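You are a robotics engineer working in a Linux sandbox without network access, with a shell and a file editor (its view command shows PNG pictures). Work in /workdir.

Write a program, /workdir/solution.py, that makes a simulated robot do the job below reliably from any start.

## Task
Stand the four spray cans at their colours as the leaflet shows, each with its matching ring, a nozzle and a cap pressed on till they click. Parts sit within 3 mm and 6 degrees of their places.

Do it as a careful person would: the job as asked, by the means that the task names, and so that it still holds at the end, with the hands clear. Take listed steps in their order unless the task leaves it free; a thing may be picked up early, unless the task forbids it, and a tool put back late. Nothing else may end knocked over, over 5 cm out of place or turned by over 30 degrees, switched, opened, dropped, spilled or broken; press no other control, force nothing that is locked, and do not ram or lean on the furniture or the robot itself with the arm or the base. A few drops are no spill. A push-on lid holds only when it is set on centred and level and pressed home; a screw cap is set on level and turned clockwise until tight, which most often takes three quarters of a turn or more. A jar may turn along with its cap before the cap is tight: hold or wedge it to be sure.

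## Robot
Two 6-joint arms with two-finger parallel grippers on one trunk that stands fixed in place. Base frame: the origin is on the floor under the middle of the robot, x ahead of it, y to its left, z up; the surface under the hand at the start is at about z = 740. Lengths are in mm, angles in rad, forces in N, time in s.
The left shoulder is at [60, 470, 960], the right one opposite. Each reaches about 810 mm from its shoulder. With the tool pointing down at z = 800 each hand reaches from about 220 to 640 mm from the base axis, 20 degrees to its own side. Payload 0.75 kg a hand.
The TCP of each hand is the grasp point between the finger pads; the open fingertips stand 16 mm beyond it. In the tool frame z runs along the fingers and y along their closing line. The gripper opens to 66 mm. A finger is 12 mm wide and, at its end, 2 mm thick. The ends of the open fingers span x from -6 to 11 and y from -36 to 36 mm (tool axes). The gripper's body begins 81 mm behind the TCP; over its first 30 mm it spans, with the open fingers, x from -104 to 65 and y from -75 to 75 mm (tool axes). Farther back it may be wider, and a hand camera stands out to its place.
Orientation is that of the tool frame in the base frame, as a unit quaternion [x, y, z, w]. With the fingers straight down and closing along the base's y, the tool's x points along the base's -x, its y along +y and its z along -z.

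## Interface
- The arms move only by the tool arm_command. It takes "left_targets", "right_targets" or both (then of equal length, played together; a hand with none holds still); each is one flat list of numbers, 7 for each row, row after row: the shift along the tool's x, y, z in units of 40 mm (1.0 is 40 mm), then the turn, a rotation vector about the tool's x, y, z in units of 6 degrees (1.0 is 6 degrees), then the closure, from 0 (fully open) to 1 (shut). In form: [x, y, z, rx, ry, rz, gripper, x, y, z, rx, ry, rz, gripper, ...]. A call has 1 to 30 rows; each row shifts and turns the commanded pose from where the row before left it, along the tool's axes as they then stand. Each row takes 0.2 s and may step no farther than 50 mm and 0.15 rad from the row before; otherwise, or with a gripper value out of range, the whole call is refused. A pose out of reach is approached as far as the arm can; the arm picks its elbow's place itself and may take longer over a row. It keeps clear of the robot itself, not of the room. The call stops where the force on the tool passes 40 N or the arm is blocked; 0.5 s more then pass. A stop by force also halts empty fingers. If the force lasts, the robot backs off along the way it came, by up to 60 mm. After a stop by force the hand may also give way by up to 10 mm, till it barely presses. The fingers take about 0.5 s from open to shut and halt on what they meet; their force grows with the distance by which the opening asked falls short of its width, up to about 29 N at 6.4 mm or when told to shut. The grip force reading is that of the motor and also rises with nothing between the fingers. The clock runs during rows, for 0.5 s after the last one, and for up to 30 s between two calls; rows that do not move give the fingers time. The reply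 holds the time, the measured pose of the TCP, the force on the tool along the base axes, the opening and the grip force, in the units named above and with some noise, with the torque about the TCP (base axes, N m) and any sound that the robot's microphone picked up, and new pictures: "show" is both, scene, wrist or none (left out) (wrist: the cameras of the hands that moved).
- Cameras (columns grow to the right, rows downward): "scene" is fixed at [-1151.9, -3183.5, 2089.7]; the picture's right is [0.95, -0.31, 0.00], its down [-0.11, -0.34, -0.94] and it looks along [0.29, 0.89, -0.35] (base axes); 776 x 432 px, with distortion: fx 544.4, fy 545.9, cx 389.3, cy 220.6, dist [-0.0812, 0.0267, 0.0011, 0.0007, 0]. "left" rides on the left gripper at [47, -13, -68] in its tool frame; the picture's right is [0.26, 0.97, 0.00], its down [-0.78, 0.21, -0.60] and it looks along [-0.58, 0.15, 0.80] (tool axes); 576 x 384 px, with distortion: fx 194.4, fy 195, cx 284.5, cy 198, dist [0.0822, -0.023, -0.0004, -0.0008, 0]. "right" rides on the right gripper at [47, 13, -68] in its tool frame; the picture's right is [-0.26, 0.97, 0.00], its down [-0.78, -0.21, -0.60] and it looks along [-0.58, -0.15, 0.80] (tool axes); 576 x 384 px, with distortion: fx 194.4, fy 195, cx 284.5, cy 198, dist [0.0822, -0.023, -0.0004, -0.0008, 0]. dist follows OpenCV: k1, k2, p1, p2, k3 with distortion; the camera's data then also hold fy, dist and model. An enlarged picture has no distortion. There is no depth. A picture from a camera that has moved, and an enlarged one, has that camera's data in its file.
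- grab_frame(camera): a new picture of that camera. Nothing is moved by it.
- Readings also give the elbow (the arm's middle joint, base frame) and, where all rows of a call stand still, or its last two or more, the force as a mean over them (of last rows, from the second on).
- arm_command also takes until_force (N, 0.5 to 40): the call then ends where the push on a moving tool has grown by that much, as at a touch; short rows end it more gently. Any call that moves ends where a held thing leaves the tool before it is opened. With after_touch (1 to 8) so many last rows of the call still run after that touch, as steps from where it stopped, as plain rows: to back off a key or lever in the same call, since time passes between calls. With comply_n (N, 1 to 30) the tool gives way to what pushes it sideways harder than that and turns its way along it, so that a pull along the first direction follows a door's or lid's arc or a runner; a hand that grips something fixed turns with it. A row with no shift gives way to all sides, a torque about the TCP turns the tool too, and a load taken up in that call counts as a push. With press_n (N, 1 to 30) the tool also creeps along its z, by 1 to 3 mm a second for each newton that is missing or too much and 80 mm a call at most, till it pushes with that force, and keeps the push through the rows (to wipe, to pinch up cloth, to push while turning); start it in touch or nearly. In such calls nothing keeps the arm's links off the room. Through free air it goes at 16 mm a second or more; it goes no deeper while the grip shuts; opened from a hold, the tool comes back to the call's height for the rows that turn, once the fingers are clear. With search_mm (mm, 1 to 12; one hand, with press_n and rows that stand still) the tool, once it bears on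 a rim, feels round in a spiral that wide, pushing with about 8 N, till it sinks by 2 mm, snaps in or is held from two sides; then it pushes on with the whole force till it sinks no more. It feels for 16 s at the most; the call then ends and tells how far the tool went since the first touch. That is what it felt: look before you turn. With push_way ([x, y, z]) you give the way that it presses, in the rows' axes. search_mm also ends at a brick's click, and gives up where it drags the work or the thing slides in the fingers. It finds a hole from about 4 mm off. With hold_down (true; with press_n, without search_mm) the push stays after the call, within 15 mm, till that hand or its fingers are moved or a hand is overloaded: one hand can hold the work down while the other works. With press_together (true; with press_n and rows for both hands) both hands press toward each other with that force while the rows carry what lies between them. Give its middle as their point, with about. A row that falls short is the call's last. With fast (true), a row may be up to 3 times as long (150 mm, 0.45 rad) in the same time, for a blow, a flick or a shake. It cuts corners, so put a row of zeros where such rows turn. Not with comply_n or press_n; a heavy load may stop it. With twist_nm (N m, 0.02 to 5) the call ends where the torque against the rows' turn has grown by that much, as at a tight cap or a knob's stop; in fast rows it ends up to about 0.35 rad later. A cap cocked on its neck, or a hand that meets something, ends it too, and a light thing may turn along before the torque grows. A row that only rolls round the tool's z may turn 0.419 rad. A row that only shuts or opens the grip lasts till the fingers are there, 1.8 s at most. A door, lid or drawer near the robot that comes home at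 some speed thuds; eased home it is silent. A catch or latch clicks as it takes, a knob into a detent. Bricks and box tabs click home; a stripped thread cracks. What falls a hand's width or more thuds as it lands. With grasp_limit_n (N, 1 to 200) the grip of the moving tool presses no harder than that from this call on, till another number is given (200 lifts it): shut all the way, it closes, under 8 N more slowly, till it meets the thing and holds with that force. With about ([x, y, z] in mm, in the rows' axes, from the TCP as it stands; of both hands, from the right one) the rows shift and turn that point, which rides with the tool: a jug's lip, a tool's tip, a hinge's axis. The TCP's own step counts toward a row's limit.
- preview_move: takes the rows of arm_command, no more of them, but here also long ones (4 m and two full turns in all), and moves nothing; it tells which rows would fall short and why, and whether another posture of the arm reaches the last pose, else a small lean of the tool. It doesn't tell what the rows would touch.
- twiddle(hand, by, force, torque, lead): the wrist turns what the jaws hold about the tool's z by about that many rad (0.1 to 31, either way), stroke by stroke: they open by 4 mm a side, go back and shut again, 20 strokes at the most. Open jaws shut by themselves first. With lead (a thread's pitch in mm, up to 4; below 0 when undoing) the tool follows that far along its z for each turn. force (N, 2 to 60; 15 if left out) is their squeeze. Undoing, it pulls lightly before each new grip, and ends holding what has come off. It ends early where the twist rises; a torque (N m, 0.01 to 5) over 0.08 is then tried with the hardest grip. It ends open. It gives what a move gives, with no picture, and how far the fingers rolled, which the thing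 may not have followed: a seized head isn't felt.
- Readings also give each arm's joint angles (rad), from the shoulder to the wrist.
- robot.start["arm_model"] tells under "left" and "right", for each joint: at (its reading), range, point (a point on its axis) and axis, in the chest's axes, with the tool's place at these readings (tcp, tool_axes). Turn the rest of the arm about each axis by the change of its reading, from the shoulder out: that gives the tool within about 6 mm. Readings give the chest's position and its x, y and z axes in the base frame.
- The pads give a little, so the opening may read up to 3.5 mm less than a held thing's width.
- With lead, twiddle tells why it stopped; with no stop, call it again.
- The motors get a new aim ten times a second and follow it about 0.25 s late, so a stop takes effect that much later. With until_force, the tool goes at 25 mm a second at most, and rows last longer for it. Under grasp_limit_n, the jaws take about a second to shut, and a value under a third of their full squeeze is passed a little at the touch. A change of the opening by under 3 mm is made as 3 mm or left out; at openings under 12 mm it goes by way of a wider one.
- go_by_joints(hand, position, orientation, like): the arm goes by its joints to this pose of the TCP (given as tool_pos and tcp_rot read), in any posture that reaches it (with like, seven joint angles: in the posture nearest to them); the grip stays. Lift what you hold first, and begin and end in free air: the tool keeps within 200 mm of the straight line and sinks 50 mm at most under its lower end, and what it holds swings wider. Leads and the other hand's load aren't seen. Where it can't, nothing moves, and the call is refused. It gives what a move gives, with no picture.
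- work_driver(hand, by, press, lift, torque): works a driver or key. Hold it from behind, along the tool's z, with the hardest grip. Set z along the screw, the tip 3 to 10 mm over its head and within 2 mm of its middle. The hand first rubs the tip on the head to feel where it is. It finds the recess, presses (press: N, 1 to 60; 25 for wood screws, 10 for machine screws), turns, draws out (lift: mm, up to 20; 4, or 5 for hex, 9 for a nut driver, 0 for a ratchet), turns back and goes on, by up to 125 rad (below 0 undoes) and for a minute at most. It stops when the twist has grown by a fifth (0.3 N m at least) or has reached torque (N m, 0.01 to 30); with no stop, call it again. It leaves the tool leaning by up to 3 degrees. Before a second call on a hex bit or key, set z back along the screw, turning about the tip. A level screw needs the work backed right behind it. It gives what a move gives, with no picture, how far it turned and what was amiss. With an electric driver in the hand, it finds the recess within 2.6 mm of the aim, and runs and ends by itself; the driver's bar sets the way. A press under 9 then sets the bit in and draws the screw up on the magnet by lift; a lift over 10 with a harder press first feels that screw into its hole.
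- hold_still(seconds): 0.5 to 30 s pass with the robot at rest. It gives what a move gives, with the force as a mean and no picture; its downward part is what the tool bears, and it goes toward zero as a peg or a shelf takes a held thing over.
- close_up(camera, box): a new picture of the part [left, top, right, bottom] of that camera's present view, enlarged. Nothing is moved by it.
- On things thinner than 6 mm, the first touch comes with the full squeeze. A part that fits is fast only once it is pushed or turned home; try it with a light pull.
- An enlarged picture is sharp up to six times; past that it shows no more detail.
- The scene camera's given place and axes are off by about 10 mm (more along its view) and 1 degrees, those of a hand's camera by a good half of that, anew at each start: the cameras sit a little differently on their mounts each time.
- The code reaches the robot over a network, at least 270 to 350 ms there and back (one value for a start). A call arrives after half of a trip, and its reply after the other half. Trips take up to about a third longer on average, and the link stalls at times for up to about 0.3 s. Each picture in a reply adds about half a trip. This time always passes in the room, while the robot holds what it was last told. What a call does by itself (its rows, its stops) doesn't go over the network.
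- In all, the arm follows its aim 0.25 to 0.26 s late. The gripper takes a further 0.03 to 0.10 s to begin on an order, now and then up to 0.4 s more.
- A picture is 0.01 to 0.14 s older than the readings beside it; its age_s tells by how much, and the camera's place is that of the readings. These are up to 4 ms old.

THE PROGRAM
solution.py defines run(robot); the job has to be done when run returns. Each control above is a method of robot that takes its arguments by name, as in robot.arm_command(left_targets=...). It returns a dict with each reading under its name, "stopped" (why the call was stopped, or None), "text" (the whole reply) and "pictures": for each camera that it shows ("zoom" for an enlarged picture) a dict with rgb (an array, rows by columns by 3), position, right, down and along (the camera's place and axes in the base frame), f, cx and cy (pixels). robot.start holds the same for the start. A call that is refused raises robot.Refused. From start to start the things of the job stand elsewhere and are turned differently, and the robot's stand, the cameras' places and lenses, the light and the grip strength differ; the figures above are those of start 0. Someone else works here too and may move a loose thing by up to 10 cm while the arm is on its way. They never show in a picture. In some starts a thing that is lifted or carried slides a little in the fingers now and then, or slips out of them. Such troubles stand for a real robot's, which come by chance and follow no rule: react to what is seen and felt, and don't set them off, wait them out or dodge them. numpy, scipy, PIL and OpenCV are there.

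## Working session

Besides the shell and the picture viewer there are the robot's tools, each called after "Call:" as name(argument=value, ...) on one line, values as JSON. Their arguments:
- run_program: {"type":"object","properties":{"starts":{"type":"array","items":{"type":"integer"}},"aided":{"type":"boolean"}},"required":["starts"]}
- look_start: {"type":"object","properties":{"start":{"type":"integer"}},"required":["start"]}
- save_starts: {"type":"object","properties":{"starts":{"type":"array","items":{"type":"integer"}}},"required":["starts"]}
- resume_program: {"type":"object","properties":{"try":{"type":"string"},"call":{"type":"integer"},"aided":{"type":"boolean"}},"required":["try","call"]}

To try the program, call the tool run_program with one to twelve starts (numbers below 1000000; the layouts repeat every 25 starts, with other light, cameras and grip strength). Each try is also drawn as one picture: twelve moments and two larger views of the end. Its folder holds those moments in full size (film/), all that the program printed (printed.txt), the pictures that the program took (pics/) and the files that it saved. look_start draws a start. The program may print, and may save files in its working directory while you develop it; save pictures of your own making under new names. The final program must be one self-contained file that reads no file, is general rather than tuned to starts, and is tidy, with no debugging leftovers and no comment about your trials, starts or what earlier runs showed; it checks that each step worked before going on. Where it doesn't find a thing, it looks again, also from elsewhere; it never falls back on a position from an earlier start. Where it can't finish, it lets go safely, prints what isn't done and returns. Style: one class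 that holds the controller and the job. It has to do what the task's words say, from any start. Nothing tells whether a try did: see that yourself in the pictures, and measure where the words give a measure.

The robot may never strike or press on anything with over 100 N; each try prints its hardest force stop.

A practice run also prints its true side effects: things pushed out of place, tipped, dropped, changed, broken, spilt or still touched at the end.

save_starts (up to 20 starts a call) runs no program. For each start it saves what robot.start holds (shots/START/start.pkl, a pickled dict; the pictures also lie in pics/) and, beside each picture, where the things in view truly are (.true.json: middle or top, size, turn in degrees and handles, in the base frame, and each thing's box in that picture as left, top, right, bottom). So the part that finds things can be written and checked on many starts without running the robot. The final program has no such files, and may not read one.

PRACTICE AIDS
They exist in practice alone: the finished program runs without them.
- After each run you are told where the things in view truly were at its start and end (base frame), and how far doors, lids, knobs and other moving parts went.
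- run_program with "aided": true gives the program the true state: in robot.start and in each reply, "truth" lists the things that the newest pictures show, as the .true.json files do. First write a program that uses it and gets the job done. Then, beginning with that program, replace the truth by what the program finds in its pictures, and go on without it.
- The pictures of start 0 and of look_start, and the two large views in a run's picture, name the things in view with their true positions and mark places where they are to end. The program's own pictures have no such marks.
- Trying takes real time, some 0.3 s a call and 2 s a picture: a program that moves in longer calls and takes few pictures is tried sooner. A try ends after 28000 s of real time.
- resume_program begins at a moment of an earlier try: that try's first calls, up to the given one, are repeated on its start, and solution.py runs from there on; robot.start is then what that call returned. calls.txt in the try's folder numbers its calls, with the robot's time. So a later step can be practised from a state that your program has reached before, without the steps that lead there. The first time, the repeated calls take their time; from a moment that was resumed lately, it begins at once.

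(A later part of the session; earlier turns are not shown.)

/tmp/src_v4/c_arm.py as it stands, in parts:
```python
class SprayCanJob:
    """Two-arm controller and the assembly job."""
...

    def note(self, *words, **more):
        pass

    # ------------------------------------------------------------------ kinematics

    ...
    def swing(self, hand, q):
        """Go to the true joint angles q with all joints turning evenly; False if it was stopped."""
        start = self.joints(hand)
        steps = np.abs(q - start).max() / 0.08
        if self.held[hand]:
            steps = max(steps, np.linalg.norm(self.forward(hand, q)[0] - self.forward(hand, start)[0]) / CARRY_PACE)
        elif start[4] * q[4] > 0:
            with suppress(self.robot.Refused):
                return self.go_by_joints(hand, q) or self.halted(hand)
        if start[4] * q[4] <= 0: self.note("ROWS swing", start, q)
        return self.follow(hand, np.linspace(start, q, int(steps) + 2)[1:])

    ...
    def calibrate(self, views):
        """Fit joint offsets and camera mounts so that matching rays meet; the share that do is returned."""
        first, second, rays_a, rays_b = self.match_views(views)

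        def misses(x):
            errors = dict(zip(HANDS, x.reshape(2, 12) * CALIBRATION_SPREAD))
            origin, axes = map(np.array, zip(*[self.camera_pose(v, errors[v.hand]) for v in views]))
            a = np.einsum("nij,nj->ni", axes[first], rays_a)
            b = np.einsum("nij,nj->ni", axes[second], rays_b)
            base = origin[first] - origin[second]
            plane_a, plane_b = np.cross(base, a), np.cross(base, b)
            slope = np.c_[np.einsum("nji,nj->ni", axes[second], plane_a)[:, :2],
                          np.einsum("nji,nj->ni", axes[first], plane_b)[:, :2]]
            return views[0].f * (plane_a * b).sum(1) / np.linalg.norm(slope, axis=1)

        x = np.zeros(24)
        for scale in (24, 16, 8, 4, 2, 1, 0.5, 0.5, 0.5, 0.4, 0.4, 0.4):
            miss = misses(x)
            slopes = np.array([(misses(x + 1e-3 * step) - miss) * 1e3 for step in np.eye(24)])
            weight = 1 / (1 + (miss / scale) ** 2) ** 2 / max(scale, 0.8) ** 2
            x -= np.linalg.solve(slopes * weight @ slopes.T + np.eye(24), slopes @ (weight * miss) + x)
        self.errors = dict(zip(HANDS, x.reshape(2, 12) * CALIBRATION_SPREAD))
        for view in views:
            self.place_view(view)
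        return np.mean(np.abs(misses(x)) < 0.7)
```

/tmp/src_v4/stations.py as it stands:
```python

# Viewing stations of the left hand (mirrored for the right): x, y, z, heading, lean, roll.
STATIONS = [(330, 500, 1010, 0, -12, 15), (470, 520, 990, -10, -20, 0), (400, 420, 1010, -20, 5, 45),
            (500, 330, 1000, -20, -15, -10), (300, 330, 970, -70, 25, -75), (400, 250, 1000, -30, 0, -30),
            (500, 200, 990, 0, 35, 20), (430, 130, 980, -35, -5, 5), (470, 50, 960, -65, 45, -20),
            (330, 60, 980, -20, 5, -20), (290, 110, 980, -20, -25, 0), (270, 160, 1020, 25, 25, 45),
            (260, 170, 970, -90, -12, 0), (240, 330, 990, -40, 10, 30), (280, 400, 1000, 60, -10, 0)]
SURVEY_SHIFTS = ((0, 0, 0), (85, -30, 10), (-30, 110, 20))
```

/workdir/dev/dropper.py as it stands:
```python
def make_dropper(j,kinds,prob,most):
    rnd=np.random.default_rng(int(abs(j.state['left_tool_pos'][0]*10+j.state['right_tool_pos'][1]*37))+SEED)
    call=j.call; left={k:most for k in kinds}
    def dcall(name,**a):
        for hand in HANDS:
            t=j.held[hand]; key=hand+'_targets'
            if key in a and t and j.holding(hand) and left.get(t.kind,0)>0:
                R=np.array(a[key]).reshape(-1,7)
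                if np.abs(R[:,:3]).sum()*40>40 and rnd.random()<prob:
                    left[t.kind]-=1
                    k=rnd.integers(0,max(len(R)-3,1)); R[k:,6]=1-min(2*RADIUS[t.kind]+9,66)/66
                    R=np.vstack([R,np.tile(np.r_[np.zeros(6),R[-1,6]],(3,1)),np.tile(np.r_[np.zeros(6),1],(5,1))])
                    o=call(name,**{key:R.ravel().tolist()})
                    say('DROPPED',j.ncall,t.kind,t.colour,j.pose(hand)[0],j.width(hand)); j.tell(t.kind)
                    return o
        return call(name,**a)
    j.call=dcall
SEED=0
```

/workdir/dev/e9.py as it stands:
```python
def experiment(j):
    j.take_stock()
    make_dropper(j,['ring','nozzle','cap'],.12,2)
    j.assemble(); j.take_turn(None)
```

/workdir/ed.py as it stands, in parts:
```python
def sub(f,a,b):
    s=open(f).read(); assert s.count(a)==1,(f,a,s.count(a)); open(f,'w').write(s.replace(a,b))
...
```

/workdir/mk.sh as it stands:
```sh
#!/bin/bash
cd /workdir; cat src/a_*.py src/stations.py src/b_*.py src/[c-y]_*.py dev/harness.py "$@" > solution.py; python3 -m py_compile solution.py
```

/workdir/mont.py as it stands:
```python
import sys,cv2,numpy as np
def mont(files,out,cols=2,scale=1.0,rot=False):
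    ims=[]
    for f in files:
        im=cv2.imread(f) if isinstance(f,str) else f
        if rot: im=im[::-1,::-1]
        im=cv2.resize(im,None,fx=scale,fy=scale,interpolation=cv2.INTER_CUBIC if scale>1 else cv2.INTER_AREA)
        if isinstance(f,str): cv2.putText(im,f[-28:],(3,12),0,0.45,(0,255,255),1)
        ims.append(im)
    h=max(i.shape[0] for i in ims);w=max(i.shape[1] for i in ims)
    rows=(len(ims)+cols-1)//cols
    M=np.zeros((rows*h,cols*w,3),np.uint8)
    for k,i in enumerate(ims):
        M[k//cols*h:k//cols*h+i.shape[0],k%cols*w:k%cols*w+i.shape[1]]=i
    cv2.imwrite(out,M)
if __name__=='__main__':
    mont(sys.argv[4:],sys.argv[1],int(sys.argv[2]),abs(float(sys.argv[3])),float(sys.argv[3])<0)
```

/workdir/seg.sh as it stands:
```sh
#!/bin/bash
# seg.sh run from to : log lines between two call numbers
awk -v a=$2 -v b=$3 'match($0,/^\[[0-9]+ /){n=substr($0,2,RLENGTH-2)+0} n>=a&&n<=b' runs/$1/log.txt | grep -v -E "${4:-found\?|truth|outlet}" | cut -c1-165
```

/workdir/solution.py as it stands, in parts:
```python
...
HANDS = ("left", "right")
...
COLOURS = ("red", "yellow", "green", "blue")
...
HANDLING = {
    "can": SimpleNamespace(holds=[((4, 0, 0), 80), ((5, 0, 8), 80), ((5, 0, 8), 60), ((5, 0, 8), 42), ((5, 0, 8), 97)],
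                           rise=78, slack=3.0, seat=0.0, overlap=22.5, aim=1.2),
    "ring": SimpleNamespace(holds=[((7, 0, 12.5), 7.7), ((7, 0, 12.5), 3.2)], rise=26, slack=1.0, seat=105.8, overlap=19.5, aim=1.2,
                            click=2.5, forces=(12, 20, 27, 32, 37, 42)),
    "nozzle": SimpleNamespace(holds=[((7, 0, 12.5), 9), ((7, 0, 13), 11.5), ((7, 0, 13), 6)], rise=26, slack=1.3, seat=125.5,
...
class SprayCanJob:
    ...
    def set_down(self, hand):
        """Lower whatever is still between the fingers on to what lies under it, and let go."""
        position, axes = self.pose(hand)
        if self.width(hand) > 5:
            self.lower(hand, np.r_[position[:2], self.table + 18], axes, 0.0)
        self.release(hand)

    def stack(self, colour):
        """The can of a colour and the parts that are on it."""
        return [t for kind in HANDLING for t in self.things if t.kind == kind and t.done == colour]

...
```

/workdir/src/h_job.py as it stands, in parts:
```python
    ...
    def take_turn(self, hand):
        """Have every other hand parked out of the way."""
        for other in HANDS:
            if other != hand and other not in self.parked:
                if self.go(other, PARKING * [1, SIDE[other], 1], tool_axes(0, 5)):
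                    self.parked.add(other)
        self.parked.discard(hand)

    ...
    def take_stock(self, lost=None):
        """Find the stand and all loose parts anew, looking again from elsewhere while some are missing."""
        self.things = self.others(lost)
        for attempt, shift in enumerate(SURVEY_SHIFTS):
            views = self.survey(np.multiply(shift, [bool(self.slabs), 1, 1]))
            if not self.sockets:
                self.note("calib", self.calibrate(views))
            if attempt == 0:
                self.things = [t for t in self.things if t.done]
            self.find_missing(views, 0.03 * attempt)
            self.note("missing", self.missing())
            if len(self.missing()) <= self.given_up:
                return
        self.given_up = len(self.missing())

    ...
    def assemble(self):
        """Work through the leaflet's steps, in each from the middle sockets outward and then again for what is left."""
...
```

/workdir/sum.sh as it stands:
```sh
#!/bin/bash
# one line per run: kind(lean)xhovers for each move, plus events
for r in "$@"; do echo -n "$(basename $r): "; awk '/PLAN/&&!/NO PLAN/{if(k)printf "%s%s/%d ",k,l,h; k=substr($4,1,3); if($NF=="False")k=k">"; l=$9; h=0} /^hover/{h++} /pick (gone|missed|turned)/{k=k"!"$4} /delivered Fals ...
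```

View /tmp/m.png

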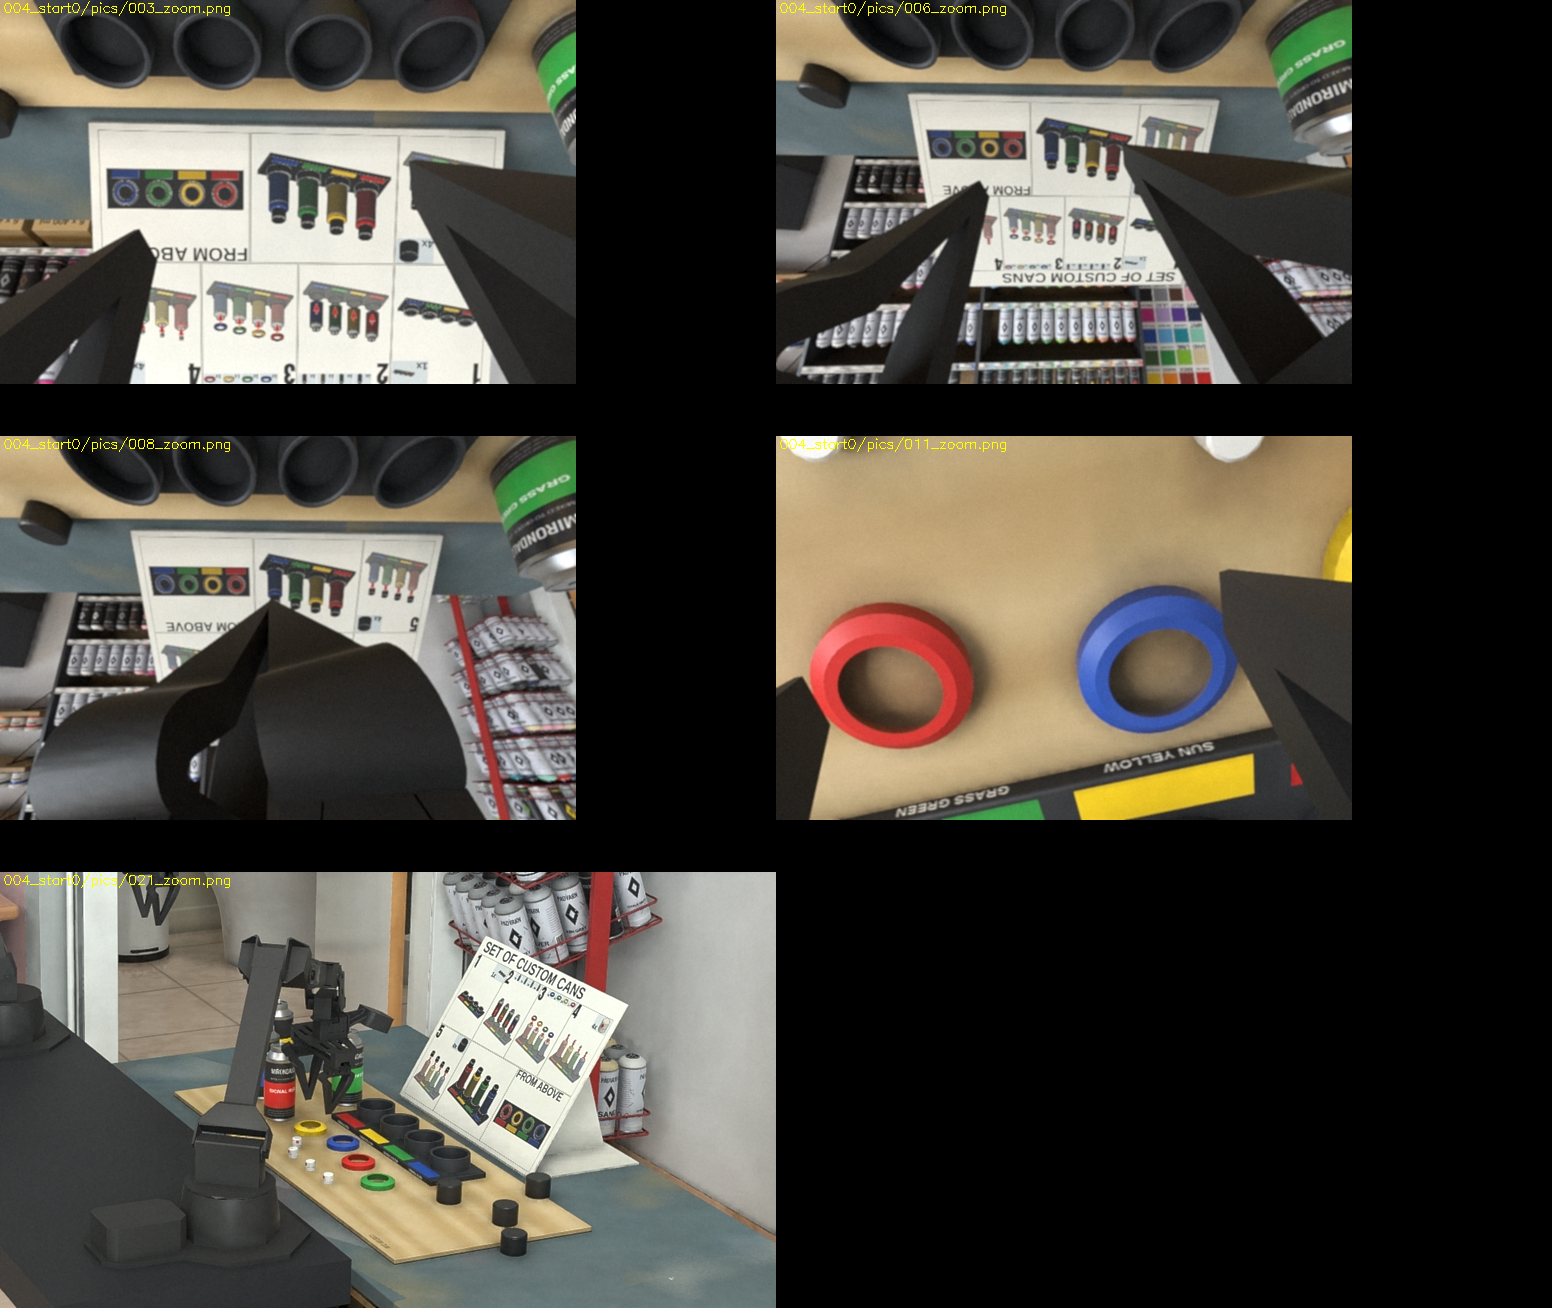

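```bash
cd /workdir && cat >> src/h_job.py <<'E'

    def finish(self):
        """Set down anything still held, take the hands clear and tell what is left undone."""
        with suppress(self.robot.Refused):
            for hand in HANDS:
                if self.held[hand]:
                    self.set_down(hand)
            self.take_turn(None)
        lacking = [f"{kind} at {colour}" for colour in COLOURS for kind in list(HANDLING)[len(self.stack(colour)):]]
        print("Not done: " + ", ".join(lacking) if lacking else "All four cans are complete.")
E
cat > src/z_run.py <<'E'


def run(robot):
    job = SprayCanJob(robot)
    try:
        job.take_stock()
        if job.sockets:
            job.assemble()
    except robot.Refused as refusal:
        print("The robot refused a command:", refusal)
    finally:
        job.finish()
E
python3 - <<'E'
from ed import *
sub('src/h_job.py','''                self.note("calib", self.calibrate(views))''','''                self.calibrate(views)''')
sub('src/c_arm.py','''so that matching rays meet; the share that do is returned."""''','''so that matching rays meet."""''')
sub('src/c_arm.py','''        return np.mean(np.abs(misses(x)) < 0.7)

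''','')
sub('src/c_arm.py','''        if start[4] * q[4] <= 0: self.note("ROWS swing", start, q)
''','')
sub('dev/e4.py','j.assemble(); j.take_turn(None)','j.assemble(); j.finish()')
E
cat > final.py <<'E'
import glob,re,py_compile
files=sorted(glob.glob('src/a_*.py'))+['src/stations.py']+sorted(glob.glob('src/b_*.py'))+sorted(glob.glob('src/[c-z]_*.py'))
s=''.join(open(f).read() for f in files)
s=s.replace('''    def note(self, *words, **more):
        pass

''','')
s='\n'.join(l for l in s.split('\n') if not re.match(r'\s*self\.(note|rep|tell)\(',l))
s=re.sub(r'(?<=[^\n])\n(def |class )',r'\n\n\n\1',s)
open('solution.py','w').write(s)
py_compile.compile('solution.py',doraise=True)
print(len(s.split('\n')),'lines; long:',[(i+1,len(l)) for i,l in enumerate(s.split('\n')) if len(l)>120])
E
python3 final.py; python3 -m pyflakes solution.py 2>&1 | head; sed -i 's/make_dropper(j,.*/make_dropper(j,["ring","nozzle","cap"],.12,2)/; s/j.take_turn(None)/j.finish()/' dev/e9.py; ./mk.sh dev/dropper.py dev/e9.py
```

```text
1378 lines; long: [(78, 132), (80, 125), (82, 133), (378, 122), (982, 122), (1274, 121)]
python3.13: No module named pyflakes
```

Call:
run_program(starts=[15,4,21], aided=true)

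```text
start 15: the program ran to its end; ended at 4068 s after 2040 calls; force stops 0; side effects: none; picture: runs/024_start15/film.png
truly, at the start (base frame, mm): can stand middle [440.0, 0.0, 764.0], turned -90.0 degrees; red spray can middle [299.0, 243.0, 813.0], turned 93.0 degrees; yellow spray can middle [474.0, 352.0, 813.0], turned -136.0 degrees; green spray can middle [500.0, 272.0, 813.0], turned 75.0 degrees; blue spray can middle [358.0, 367.0, 813.0], turned -78.0 degrees; red colour ring middle [335.0, -41.0, 754.0], turned -90.0 degrees; white nozzle middle [258.0, 90.0, 755.0], turned -90.0 degrees; black safety cap middle [386.0, -262.0, 763.0], turned 12.0 degrees; yellow colour ring middle [335.0, 125.0, 754.0], turned -90.0 degrees; white nozzle middle [258.0, 30.0, 755.0], turned -90.0 degrees; black safety cap middle [398.0, -406.0, 759.0], turned -122.0 degrees; green colour ring middle [299.0, -172.0, 754.0], turned 117.0 degrees; white nozzle middle [258.0, -3.0, 755.0], turned 105.0 degrees; black safety cap middle [502.0, -213.0, 763.0], turned 152.0 degrees; blue colour ring middle [335.0, 42.0, 754.0], turned -90.0 degrees; white nozzle middle [258.0, -90.0, 755.0], turned -90.0 degrees
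truly, at the end (base frame, mm): can stand middle [440.0, -1.0, 764.0], turned -90.0 degrees; red spray can middle [450.0, 120.0, 823.0], turned 71.0 degrees; yellow spray can middle [450.0, 40.0, 823.0], turned -137.0 degrees; green spray can middle [450.0, -41.0, 823.0], turned 54.0 degrees; blue spray can middle [449.0, -121.0, 823.0], turned -99.0 degrees; red colour ring middle [450.0, 120.0, 870.0], turned -72.0 degrees; black safety cap middle [450.0, 120.0, 890.0], turned 27.0 degrees; yellow colour ring middle [450.0, 40.0, 870.0], turned -124.0 degrees; black safety cap middle [398.0, -407.0, 759.0], turned -122.0 degrees; blue colour ring middle [449.0, -121.0, 870.0], turned -110.0 degrees; black safety cap middle [497.0, -399.0, 761.0], turned 146.0 degrees
Not done: nozzle at yellow, cap at yellow, nozzle at blue, cap at blue
stacks {'red': 4, 'yellow': 2, 'green': 4, 'blue': 2} cpu 1388

start 4: the program ran to its end; ended at 4149 s after 2238 calls; force stops 0; side effects: none; picture: runs/024_start4/film.png
truly, at the start (base frame, mm): can stand middle [443.0, 100.0, 764.0], turned -91.0 degrees; red spray can middle [376.0, 345.0, 813.0], turned -91.0 degrees; yellow spray can middle [412.0, 441.0, 813.0], turned -114.0 degrees; green spray can middle [510.0, 330.0, 813.0], turned 170.0 degrees; blue spray can middle [299.0, 388.0, 813.0], turned -110.0 degrees; red colour ring middle [338.0, 60.0, 754.0], turned -91.0 degrees; white nozzle middle [262.0, 192.0, 755.0], turned -91.0 degrees; black safety cap middle [297.0, -180.0, 763.0], turned -36.0 degrees; yellow colour ring middle [309.0, 243.0, 754.0], turned -85.0 degrees; white nozzle middle [262.0, 132.0, 755.0], turned -91.0 degrees; black safety cap middle [370.0,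 -224.0, 763.0], turned -91.0 degrees; green colour ring middle [332.0, -41.0, 754.0], turned -74.0 degrees; white nozzle middle [261.0, 72.0, 755.0], turned -91.0 degrees; black safety cap middle [433.0, -128.0, 763.0], turned -127.0 degrees; blue colour ring middle [324.0, 140.0, 754.0], turned -55.0 degrees; white nozzle middle [260.0, 12.0, 755.0], turned -91.0 degrees
truly, at the end (base frame, mm): can stand middle [443.0, 100.0, 764.0], turned -91.0 degrees; red spray can middle [549.0, 228.0, 769.0], turned -1.0 degrees; yellow spray can middle [454.0, 139.0, 823.0], turned -175.0 degrees; green spray can middle [453.0, 59.0, 823.0], turned 139.0 degrees; blue spray can middle [452.0, -21.0, 823.0], turned -80.0 degrees; red colour ring middle [444.0, 382.0, 774.0], turned -45.0 degrees; white nozzle middle [262.0, 192.0, 755.0], turned -91.0 degrees; black safety cap middle [453.0, 59.0, 890.0], turned -99.0 degrees; yellow colour ring middle [454.0, 139.0, 870.0], turned -85.0 degrees; black safety cap middle [454.0, 139.0, 890.0], turned -53.0 degrees; green colour ring middle [453.0, 59.0, 870.0], turned -95.0 degrees; black safety cap middle [452.0, -21.0, 890.0], turned -55.0 degrees; blue colour ring middle [452.0, -21.0, 870.0], turned 11.0 degrees; black safety cap middle [469.0, -310.0, 759.0], turned -21.0 degrees
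Not done: ring at red, nozzle at red, cap at red
stacks {'red': 1, 'yellow': 4, 'green': 4, 'blue': 4} cpu 840

start 21: the program ran to its end; ended at 2491 s after 1354 calls; force stops 0; side effects: none; picture: runs/024_start21/film.png
truly, at the start (base frame, mm): can stand middle [440.0, -50.0, 764.0], turned -90.0 degrees; red spray can middle [370.0, 195.0, 813.0], turned -90.0 degrees; yellow spray can middle [468.0, 442.0, 766.0], turned -8.0 degrees; green spray can middle [526.0, 211.0, 813.0], turned -133.0 degrees; blue spray can middle [360.0, 335.0, 813.0], turned 58.0 degrees; red colour ring middle [347.0, -73.0, 754.0], turned 1.0 degrees; white nozzle middle [258.0, 40.0, 755.0], turned -90.0 degrees; black safety cap middle [300.0, -314.0, 763.0], turned -114.0 degrees; yellow colour ring middle [293.0, 152.0, 754.0], turned -48.0 degrees; white nozzle middle [258.0, -20.0, 755.0], turned -90.0 degrees; black safety cap middle [370.0, -375.0, 763.0], turned -90.0 degrees; green colour ring middle [311.0, -216.0, 754.0], turned -161.0 degrees; white nozzle middle [258.0, -80.0, 755.0], turned -90.0 degrees; black safety cap middle [490.0, -265.0, 763.0], turned -163.0 degrees; blue colour ring middle [335.0, -8.0, 754.0], turned -90.0 degrees; white nozzle middle [258.0, -140.0, 755.0], turned -90.0 degrees
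truly, at the end (base frame, mm): can stand middle [440.0, -50.0, 764.0], turned -90.0 degrees; red spray can middle [451.0, 70.0, 823.0], turned -99.0 degrees; yellow spray can middle [450.0, -11.0, 823.0], turned -73.0 degrees; green spray can middle [450.0, -89.0, 823.0], turned 177.0 degrees; blue spray can middle [451.0, -169.0, 823.0], turned -1.0 degrees; red colour ring middle [451.0, 70.0, 870.0], turned 12.0 degrees; black safety cap middle [450.0, -89.0, 890.0], turned 177.0 degrees; yellow colour ring middle [450.0, -11.0, 870.0], turned 26.0 degrees; white nozzle middle [538.0, 23.0, 747.0], turned 35.0 degrees; black safety cap middle [451.0, -169.0, 890.0], turned -68.0 degrees; green colour ring middle [450.0, -89.0, 870.0], turned 141.0 degrees; black safety cap middle [451.0, 70.0, 890.0], turned 149.0 degrees; blue colour ring middle [451.0, -169.0, 870.0], turned -113.0 degrees; black safety cap middle [458.0, -402.0, 763.0], turned -90.0 degrees
Not done: nozzle at yellow, cap at yellow
stacks {'red': 4, 'yellow': 2, 'green': 4, 'blue': 4} cpu 522
```

```bash
cd /workdir; ./sum.sh runs/024_*; for s in 15 4 21; do echo == $s; grep -E "DROPPED|ODD|NO PLAN|missing \[\(" runs/024_start$s/log.txt | grep -v -E "cap .*tilt (14|15|21|22) " | cut -c1-150 | awk '{k=$0; sub(/^\[[0-9]+ t[0-9]+\]/,"",k); if(!(k in s)){s[k]=1; print}}' | head -30; done
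```

```text
024_start15: can25/1 can25/1 can5/3 can>5/0 can44/1 rin!DROP!FAIL15/0 rin!DROP!FAIL25/1 rin25/1 rin15/1 rin15/1 rin15/1 noz!turned32/0 noz>15/0 noz!thud!DROP!FAIL25/1 noz!DROP!FAIL25/0 noz!turned25/0 noz>5/0 noz25/1 noz!turned15/0 noz!turned25/0 noz>5/0 noz!turned5/0 noz5/1 noz>!turned90/0 noz>90/0 noz>!gone50/0 noz!turned15/0 noz>!gone50/0 noz!turned5/0 noz!turned25/0 noz!turned38/0 noz>!gone50/0 noz!turned25/0 noz!turned70/0 noz>!gone50/0 noz!turned5/0 noz!turned15/0 noz>!gone50/0 noz!turned5/0 noz!turned15/0 noz>!gone50/0 noz!turned25/0 noz>!gone50/0 noz!turned25/0 noz!turned70/0 noz>!gone50/0 noz!turned25/0 noz>!gone50/0 noz!turned5/0 noz!turned15/0 noz>!gone50/0 noz!turned15/0 noz>!gone50/0 cap25/1 cap!reach!DROP!FAIL44/1 cap5/1
024_start21: can50/1 can15/1 can>5/0 can25/1 can>5/0 can25/1 rin!DROP!FAIL25/0 rin!DROP!FAIL32/1 rin25/1 rin25/1 rin15/1 rin!gone5/0 rin25/1 noz!turned25/0 noz>5/0 noz!DROP!FAIL32/1 noz!turned32/0 noz>5/0 noz!DROP!FAIL25/0 noz15/1 noz!turned15/0 noz5/1 noz!turned5/0 noz!turned5/0 NOPLAN-nozzle-yellow NOPLAN-nozzle-yellow noz5/1 cap44/1 MISSING cap!DROP!FAIL15/1 cap!DROP15/1 cap5/1
024_start4: can32/1 can15/1 can5/1 can5/1 rin!DROP!FAIL32/0 rin25/1 MISSING rin!DROP!FAIL15/0 rin38/1 rin5/1 rin!FAIL5/1 rin!FAIL5/0 rin!FAIL5/0 rin!FAIL5/0 rin!FAIL5/0 rin!FAIL5/0 rin!thud!STOP!FAIL5/0 rin>140/0 MISSING MISSING MISSING NOPLAN-ring-red MISSING NOPLAN-ring-red rin!FAIL50/0 noz!turned25/0 noz>5/0 MISSING noz!DROP!FAIL25/0 noz25/1 noz!turned15/0 noz>5/0 MISSING noz!DROP!FAIL15/0 noz15/1 noz>5/0 noz5/1 MISSING cap!thud!DROP!FAIL25/0 MISSING cap!thud!DROP!FAIL25/0 cap25/1 cap44/1 cap>5/0 cap5/1
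== 15
DROPPED 265 ring yellow [448.29  36.43 919.52] 0.0
DROPPED 345 ring yellow [447.76  37.33 902.41] 2.9
DROPPED 605 nozzle None [446.58  36.83 912.15] 0.0
   ODD white nozzle [214.0, 37.0, 756.0] tilt 90 found 0.0
DROPPED 696 nozzle None [280.46 -83.64 865.67] 0.0
   ODD white nozzle [298.0, -64.0, 756.0] tilt 90 found 90
   ODD white nozzle [443.0, -338.0, 755.0] tilt 90 found 90
   ODD white nozzle [443.0, -338.0, 755.0] tilt 90 found 0.0
DROPPED 1946 cap None [446.77 114.18 933.12] 0.0
== 4
DROPPED 228 ring blue [356.67 -23.62 836.98] 0.0
   ODD blue colour ring [361.0, -3.0, 759.0] tilt 12 found 0.0
DROPPED 340 ring green [358.07  57.88 892.01] 0.0
   ODD red colour ring [338.0, 60.0, 754.0] tilt 0 found None
   ODD green colour ring [361.0, 63.0, 761.0] tilt 17 found 17
[407 t735] missing [('ring', 'red', 1)] 
   ODD red spray can [548.0, 228.0, 770.0] tilt 90 found None
   ODD red colour ring [261.0, 263.0, 754.0] tilt 180 found 180
   ODD red colour ring [444.0, 382.0, 774.0] tilt 90 found None
[1568 t2861] NO PLAN ring red [] 
DROPPED 1667 nozzle None [354.09 -18.4  810.17] 0.0
DROPPED 1799 nozzle None [303.8   -0.99 793.66] 0.0
   ODD red spray can [549.0, 228.0, 769.0] tilt 90 found None
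DROPPED 1972 cap None [448.41 -20.33 940.51] 0.0
DROPPED 2052 cap None [437.36 -52.58 937.01] 0.0
== 21
   ODD yellow spray can [468.0, 442.0, 766.0] tilt 90 found 90
DROPPED 274 ring yellow [451.12  -7.09 926.52] 0.0
DROPPED 358 ring yellow [450.45  -4.52 902.58] 3.1
DROPPED 688 nozzle None [448.68  -6.69 918.31] 0.0
   ODD white nozzle [538.0, 23.0, 747.0] tilt 180 found 0.0
DROPPED 792 nozzle None [317.71  23.21 790.08] 0.0
[1044 t1897] NO PLAN nozzle yellow [array([536.75,  28.68, 740.3 ])] 
[1108 t2005] NO PLAN nozzle yellow [array([536.87,  29.11, 740.29])] 
DROPPED 1165 cap None [455.63 -79.54 924.49] 0.0
   ODD white nozzle [538.0, 23.0, 747.0] tilt 180 found None
[1233 t2243] missing [('nozzle', None, 1)] 
DROPPED 1313 cap None [454.26 -81.95 899.7 ] 35.4
```

```bash
cd /workdir && ./seg.sh 024_start4 465 760 "found\?|outlet|at part|pick held|truth.*(green|blue|yellow)" | cut -c1-140 | head -120
```

```text
[471 t846] stand [0.46, 0.06, 0.46] 
   ODD red colour ring [338.0, 60.0, 754.0] tilt 0 found None
   ODD green colour ring [361.0, 63.0, 761.0] tilt 17 found 17
[471 t846] missing [] 
[471 t846] PLAN ring green 5.1 left 7.7 38 0 0 [355.82  61.59 751.84] [450.55  58.04 859.32] [0. 0. 1.] True 
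[476 t876] locate ring 0.76 [-0.85  0.17  0.33] [0.3  0.04 0.95] v145
[479 t883] gripped 50.8 
[487 t904] held ring 0.77 0.71 [-0.4   1.38 -1.58] [-0.03 -0.06  1.  ] v146
[488 t904] target 0.68 [-0.12  0.83  0.53] v147
hover 489 t908.1 l [-0.73  0.38 23.89] [ 0.18  0.13 -0.06] F [0.2, 0.7, 0.0] w 50.8 31.1
  lower 490 t909.9 l [-0.93  0.43 14.63] [ 0.19  0.12 -0.04] F [0.4, 1.0, 0.1] w 50.8 30.1
  lower 491 t911.8 l [-0.44  0.56  5.06] [ 0.26  0.21 -0.13] F [-0.9, 2.5, -1.4] w 50.8 30.2
  lower 492 t913.7 l [ 0.8  -0.11  0.76] [-0.41 -0.35 -0.02] F [-2.2, 1.8, 0.8] w 50.8 31.2
  press 12 493 t915.2 l [-0.4   0.27 -0.18] [-0.28 -0.01 -0.14] F [-1.1, 1.3, 6.8] w 50.8 30.6
  press 20 494 t916.6 l [-0.73  0.45 -0.48] [-0.06  0.23  0.17] F [-1.9, 0.9, 12.1] w 50.8 30.2
  press 27 495 t918.1 l [-0.44  0.46 -0.6 ] [-0.05  0.13  0.42] F [-1.4, -0.4, 18.2] w 50.8 31.5
  press 32 496 t919.6 l [-0.34  0.47 -0.7 ] [ 0.05 -0.05  0.34] F [-3.2, 2.1, 19.8] w 50.8 31.0
   ! 497 arm_command ['heard: snap']
  press 37 497 t921.0 l [-0.76  0.45 -1.7 ] [0.23 0.32 0.49] F [-3.2, 3.3, 22.2] w 50.8 30.4
[500 t927] delivered True 
[500 t927] PLAN ring yellow 4.79 left 7.7 5 320 0 [305.57 241.95 744.46] [451.73 137.81 859.16] [0. 0. 1.] True 
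[505 t936] locate ring 0.85 [-0.26  0.26  0.51] [0. 0. 1.] v148
[508 t943] gripped 49.2 
[520 t971] held ring 0.69 0.64 [ 1.14  0.86 -1.56] [0.02 0.02 1.  ] v149
[521 t971] target 0.71 [0.28 0.33 1.06] v150
hover 522 t974.1 l [ 0.8  -0.16 23.67] [ 0.06  0.14 -0.1 ] F [1.4, -1.3, 0.2] w 49.2 30.7
  lower 523 t976.0 l [ 0.65 -0.07 15.78] [0.03 0.03 0.03] F [-3.1, 1.6, -1.3] w 49.2 30.8
  lower 524 t977.9 l [0.2  0.23 7.91] [-0.   -0.08  0.06] F [-0.2, 0.6, -0.4] w 49.2 30.9
  lower 525 t979.7 l [ 0.06 -0.29  0.63] [0.04 0.02 0.19] F [-2.2, 1.9, 2.4] w 49.2 30.7
  press 12 526 t981.2 l [-0.1 -0.1 -0.1] [0.04 0.02 0.19] F [-1.2, 0.9, 4.4] w 49.2 30.9
  press 20 527 t982.6 l [ 0.   0.  -0.3] [0.04 0.02 0.19] F [1.4, -1.0, 13.4] w 49.2 30.9
  press 27 528 t984.1 l [ 0.   0.  -0.5] [-0.07  0.06  0.08] F [0.4, 0.2, 16.2] w 49.2 30.9
  press 32 529 t985.5 l [-0.   -0.09 -1.  ] [0.08 0.13 0.09] F [-1.0, 0.4, 19.0] w 49.2 30.6
   ! 530 arm_command ['heard: snap']
  press 37 530 t987.0 l [ 0.08  0.22 -2.19] [0.09 0.12 0.09] F [3.1, -1.3, 23.6] w 49.2 31.3
[533 t992] delivered True 
[533 t992] PLAN ring red 6.1 left 7.7 5 330 0 [452.83 217.47 856.43] [453.05 217.87 859.08] [0. 0. 1.] True 
[538 t1000] locate ring 0.53 [ 0.35  0.48 -4.74] [0. 0. 1.] v151
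[541 t1007] gripped 51.2 
[544 t1011] held ring 0.23 0.27 [-0.75  0.56 -3.21] [-0.24  0.18  0.95] v152
[545 t1011] target 0.31 [ 0.19  0.95 -0.2 ] v153
hover 547 t1016.0 l [-0.87  0.4  23.47] [0.24 0.15 0.03] F [-0.8, 0.1, -3.0] w 51.2 30.8
  lower 548 t1017.9 l [-0.13 -0.35 16.38] [-0.08 -0.11  0.07] F [-3.5, 1.2, -2.1] w 51.2 30.4
  lower 549 t1019.8 l [ 1.45 -1.73 15.66] [-0.57 -0.93 -0.  ] F [5.9, -3.9, 7.7] w 51.2 30.3
  lower 550 t1021.6 l [ 1.06 -1.44 15.67] [-0.36 -0.62 -0.04] F [-1.1, 0.2, 6.1] w 51.2 31.3
  lower 551 t1023.5 l [ 1.25 -1.73 15.56] [-0.52 -0.7  -0.14] F [-6.3, 2.8, -0.9] w 51.2 31.4
[553 t1026] held ring 0.36 0.31 [-0.03  0.2  -0.45] [ 0.01 -0.    1.  ] v154
[554 t1026] target 0.26 [ 2.03 -3.79 -0.61] v155
[554 t1026] delivered False 
   truth red spray can [446.0, 227.0, 857.0] tilt 18 yaw -122.0
   truth red colour ring [338.0, 62.0, 754.0] tilt 0 yaw -90.0
[556 t1029] held ring 0.28 0.25 [-0.28 -0.21 -1.25] [-0.   -0.02  1.  ] v156
  lower 565 t1049.8 l [ 1.91 -1.37 20.5 ] [-0.44 -0.66 -0.04] F [2.8, -3.0, 4.9] w 51.2 31.3
  lower 566 t1051.7 l [ 2.11 -1.66 20.3 ] [-0.5  -0.88 -0.04] F [5.0, -2.7, 5.9] w 51.2 31.5
  lower 567 t1053.6 l [  0.4   -0.59 133.2 ] [-0.38 -0.49  0.05] F [-2.4, 1.5, 0.7] w 51.2 31.1
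  lower 568 t1055.5 l [  0.8   -0.78 132.9 ] [-0.44 -0.71  0.05] F [0.9, 0.2, 2.7] w 51.2 31.1
[634 t1140] stand [0.38, 0.38, 0.01] 
   ODD red spray can [548.0, 228.0, 770.0] tilt 90 found None
[634 t1140] missing [] 
[634 t1140] PLAN ring red 4.48 left 7.7 5 300 0 [334.03  60.7  745.09] [451.88 218.47 859.16] [0. 0. 1.] True 
[639 t1178] locate ring 0.8 [ 0.07  0.12 -0.43] [0. 0. 1.] v187
[647 t1194] gripped 50.8 
[660 t1224] held ring 0.71 0.66 [ 0.26  0.86 -2.03] [0.02 0.02 1.  ] v188
[661 t1224] target 0.16 [-3.59 -0.09  4.06] v189
[661 t1224] delivered False 
   truth red spray can [548.0, 228.0, 770.0] tilt 90 yaw -1.0
   truth red colour ring [453.0, 221.0, 902.0] tilt 2 yaw -61.0
[669 t1242] held ring 0.77 0.72 [-0.08  0.03  0.07] [ 0. -0.  1.] v190
  lower 671 t1246.2 l [-0.2  -0.13  0.14] [-0.   -0.03  0.26] F [-0.9, 1.8, 0.2] w 50.8 30.6
  lower 672 t1248.1 l [ 0.31 -0.64  0.15] [-0.25 -0.02  0.16] F [-2.6, 4.5, 0.6] w 50.8 30.8
  lower 673 t1250.2 l [ 0.8  -1.04  0.22] [-0.06 -0.13  0.16] F [-0.1, 1.3, 1.2] w 50.8 31.3
[740 t1338] stand [0.38, 0.02, 0.38] 
   ODD red spray can [548.0, 228.0, 770.0] tilt 90 found None
[740 t1338] missing [] 
[740 t1338] PLAN ring red 4.58 left 7.7 5 300 0 [334.83  59.23 744.86] [451.83 218.49 859.24] [0. 0. 1.] True 
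[745 t1377] locate ring 0.81 [ 0.11 -0.12  0.14] [0. 0. 1.] v221
[751 t1390] gripped 50.8 
```

```bash
cd /workdir && ./seg.sh 024_start15 905 1130 "found\?|at part|pick held|lower|gripped|press|truth.*(green|blue|yellow)|ODD black|stand" | cut -c1-170 | head -90
```

```text
[917 t1763] held nozzle 0.72 0.67 [ 0.84 -0.24  0.02] [ 1.   -0.02  0.  ] v213
[922 t1772] delivered True 
   truth white nozzle [443.0, -338.0, 755.0] tilt 90 yaw 91.0
[922 t1772] PLAN nozzle blue 22.46 right 11.5 50 0 0 [ 432.55 -340.    753.57] [ 280.   -140.    746.07] [0. 0. 1.] False 
[927 t1809] locate nozzle 0.28 [ 5.72  7.71 -2.26] [ 0.95 -0.28 -0.12] v214
[927 t1809] pick gone 
[991 t1889] outlet 0.02 179 126 
[991 t1889] outlet 0.01 173 17 
   ODD white nozzle [443.0, -338.0, 755.0] tilt 90 found 90
   ODD white nozzle [214.0, 37.0, 756.0] tilt 90 found 0.0
[991 t1889] missing [] 
[991 t1889] PLAN nozzle blue 7.88 right 9 15 180 0 [209.79  36.06 746.62] [ 445.89 -122.12  881.99] [0. 0. 1.] True 
[995 t1928] locate nozzle 0.67 [ 1.6  -8.7   8.96] [-0.23  0.97  0.  ] v245
[995 t1928] outlet 0.0 0 6 
[995 t1928] pick turned 
[995 t1928] PLAN nozzle blue 23.25 right 11.5 50 0 0 [ 432.11 -341.65  752.5 ] [ 280.   -140.    746.07] [0. 0. 1.] False 
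[1000 t1969] locate nozzle 0.27 [ 5.07  9.58 -4.44] [ 0.97 -0.19 -0.15] v246
[1000 t1969] pick gone 
[1064 t2049] outlet 0.0 173 9 
[1064 t2049] outlet 0.12 30 46 
   ODD white nozzle [443.0, -338.0, 755.0] tilt 90 found 0.0
   ODD white nozzle [214.0, 37.0, 756.0] tilt 90 found 0.0
[1064 t2049] missing [] 
[1064 t2049] PLAN nozzle blue 7.15 right 9 5 210 0 [ 439.32 -342.17  745.56] [ 445.88 -122.24  881.89] [0. 0. 1.] True 
[1067 t2080] locate nozzle 0.82 [-6.41  0.83  7.52] [1.   0.01 0.  ] v277
[1067 t2080] outlet 0.01 201 52 
[1067 t2080] pick turned 
```

```bash
cd /workdir && ./seg.sh 024_start15 820 922 "found\?|at part|pick held|lower|gripped|press|truth.*(green|blue|yellow)|ODD black|stand" | cut -c1-170 | tail -32; python3 mont.py /tmp/m.png 2 1 runs/024_start15/fit_{214,246,277,245}_locate.jpg
```

```text
[834 t1545] pick turned 
[834 t1545] PLAN nozzle red 13.57 right 9 5 300 0 [254.7  -90.65 747.  ] [300.     0.   746.07] [0. 0. 1.] False 
[838 t1556] locate nozzle 0.92 [-0.89 -1.3   0.79] [0. 0. 1.] v205
[838 t1556] outlet 0.0 0 0 
[848 t1576] held nozzle 0.84 0.77 [ 0.44 -0.61  0.22] [-0.04 -0.01  1.  ] v206
[855 t1589] delivered True 
   truth white nozzle [304.0, 0.0, 755.0] tilt 0 yaw -179.0
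[855 t1589] PLAN nozzle red 6.05 left 9 5 150 0 [300.     0.   746.07] [447.71 117.83 881.86] [0. 0. 1.] True 
[860 t1597] locate nozzle 0.88 [1.77 0.07 1.61] [0. 0. 1.] v207
[860 t1597] outlet 0.22 311 37 
[860 t1597] pick turned 
[860 t1597] PLAN nozzle red 5.49 left 9 5 160 0 [301.77   0.07 747.68] [447.71 117.83 881.86] [0. 0. 1.] True 
[863 t1601] locate nozzle 0.79 [-0.04 -0.71 -0.27] [0. 0. 1.] v208
[863 t1601] outlet 0.23 0 36 
[878 t1632] held nozzle 0.69 0.64 [-0.73  0.87 -0.85] [-0. -0.  1.] v209
[878 t1632] outlet 0.27 359 37 
[879 t1632] target 0.76 [-0.48  1.01  1.84] v210
hover 880 t1634.8 l [-0.11 -0.37  9.64] [0.1  0.11 0.38] F [1.8, -1.6, 0.5] w 13.6 30.2
   ! 887 arm_command ['heard: snap']
[890 t1651] delivered True 
   truth white nozzle [450.0, 119.0, 890.0] tilt 1 yaw -90.0
[890 t1651] PLAN nozzle blue 34.92 right 9 90 0 0 [288.55 -68.42 753.84] [ 432.55 -340.    753.57] [1. 0. 0.] False 
[896 t1690] locate nozzle 0.8 [11.85  7.96  0.92] [-0.85 -0.52  0.  ] v211
[896 t1690] outlet 0.0 0 11 
[896 t1690] pick turned 
[896 t1690] PLAN nozzle blue 35.44 right 9 90 0 0 [300.39 -60.47 754.76] [ 432.55 -340.    753.57] [1. 0. 0.] False 
[901 t1729] locate nozzle 0.78 [ 0.27 -1.56 -0.1 ] [-0.85 -0.52 -0.01] v212
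[901 t1729] outlet 0.0 0 8 
[917 t1763] held nozzle 0.72 0.67 [ 0.84 -0.24  0.02] [ 1.   -0.02  0.  ] v213
[922 t1772] delivered True 
   truth white nozzle [443.0, -338.0, 755.0] tilt 90 yaw 91.0
[922 t1772] PLAN nozzle blue 22.46 right 11.5 50 0 0 [ 432.55 -340.    753.57] [ 280.   -140.    746.07] [0. 0. 1.] False 
```

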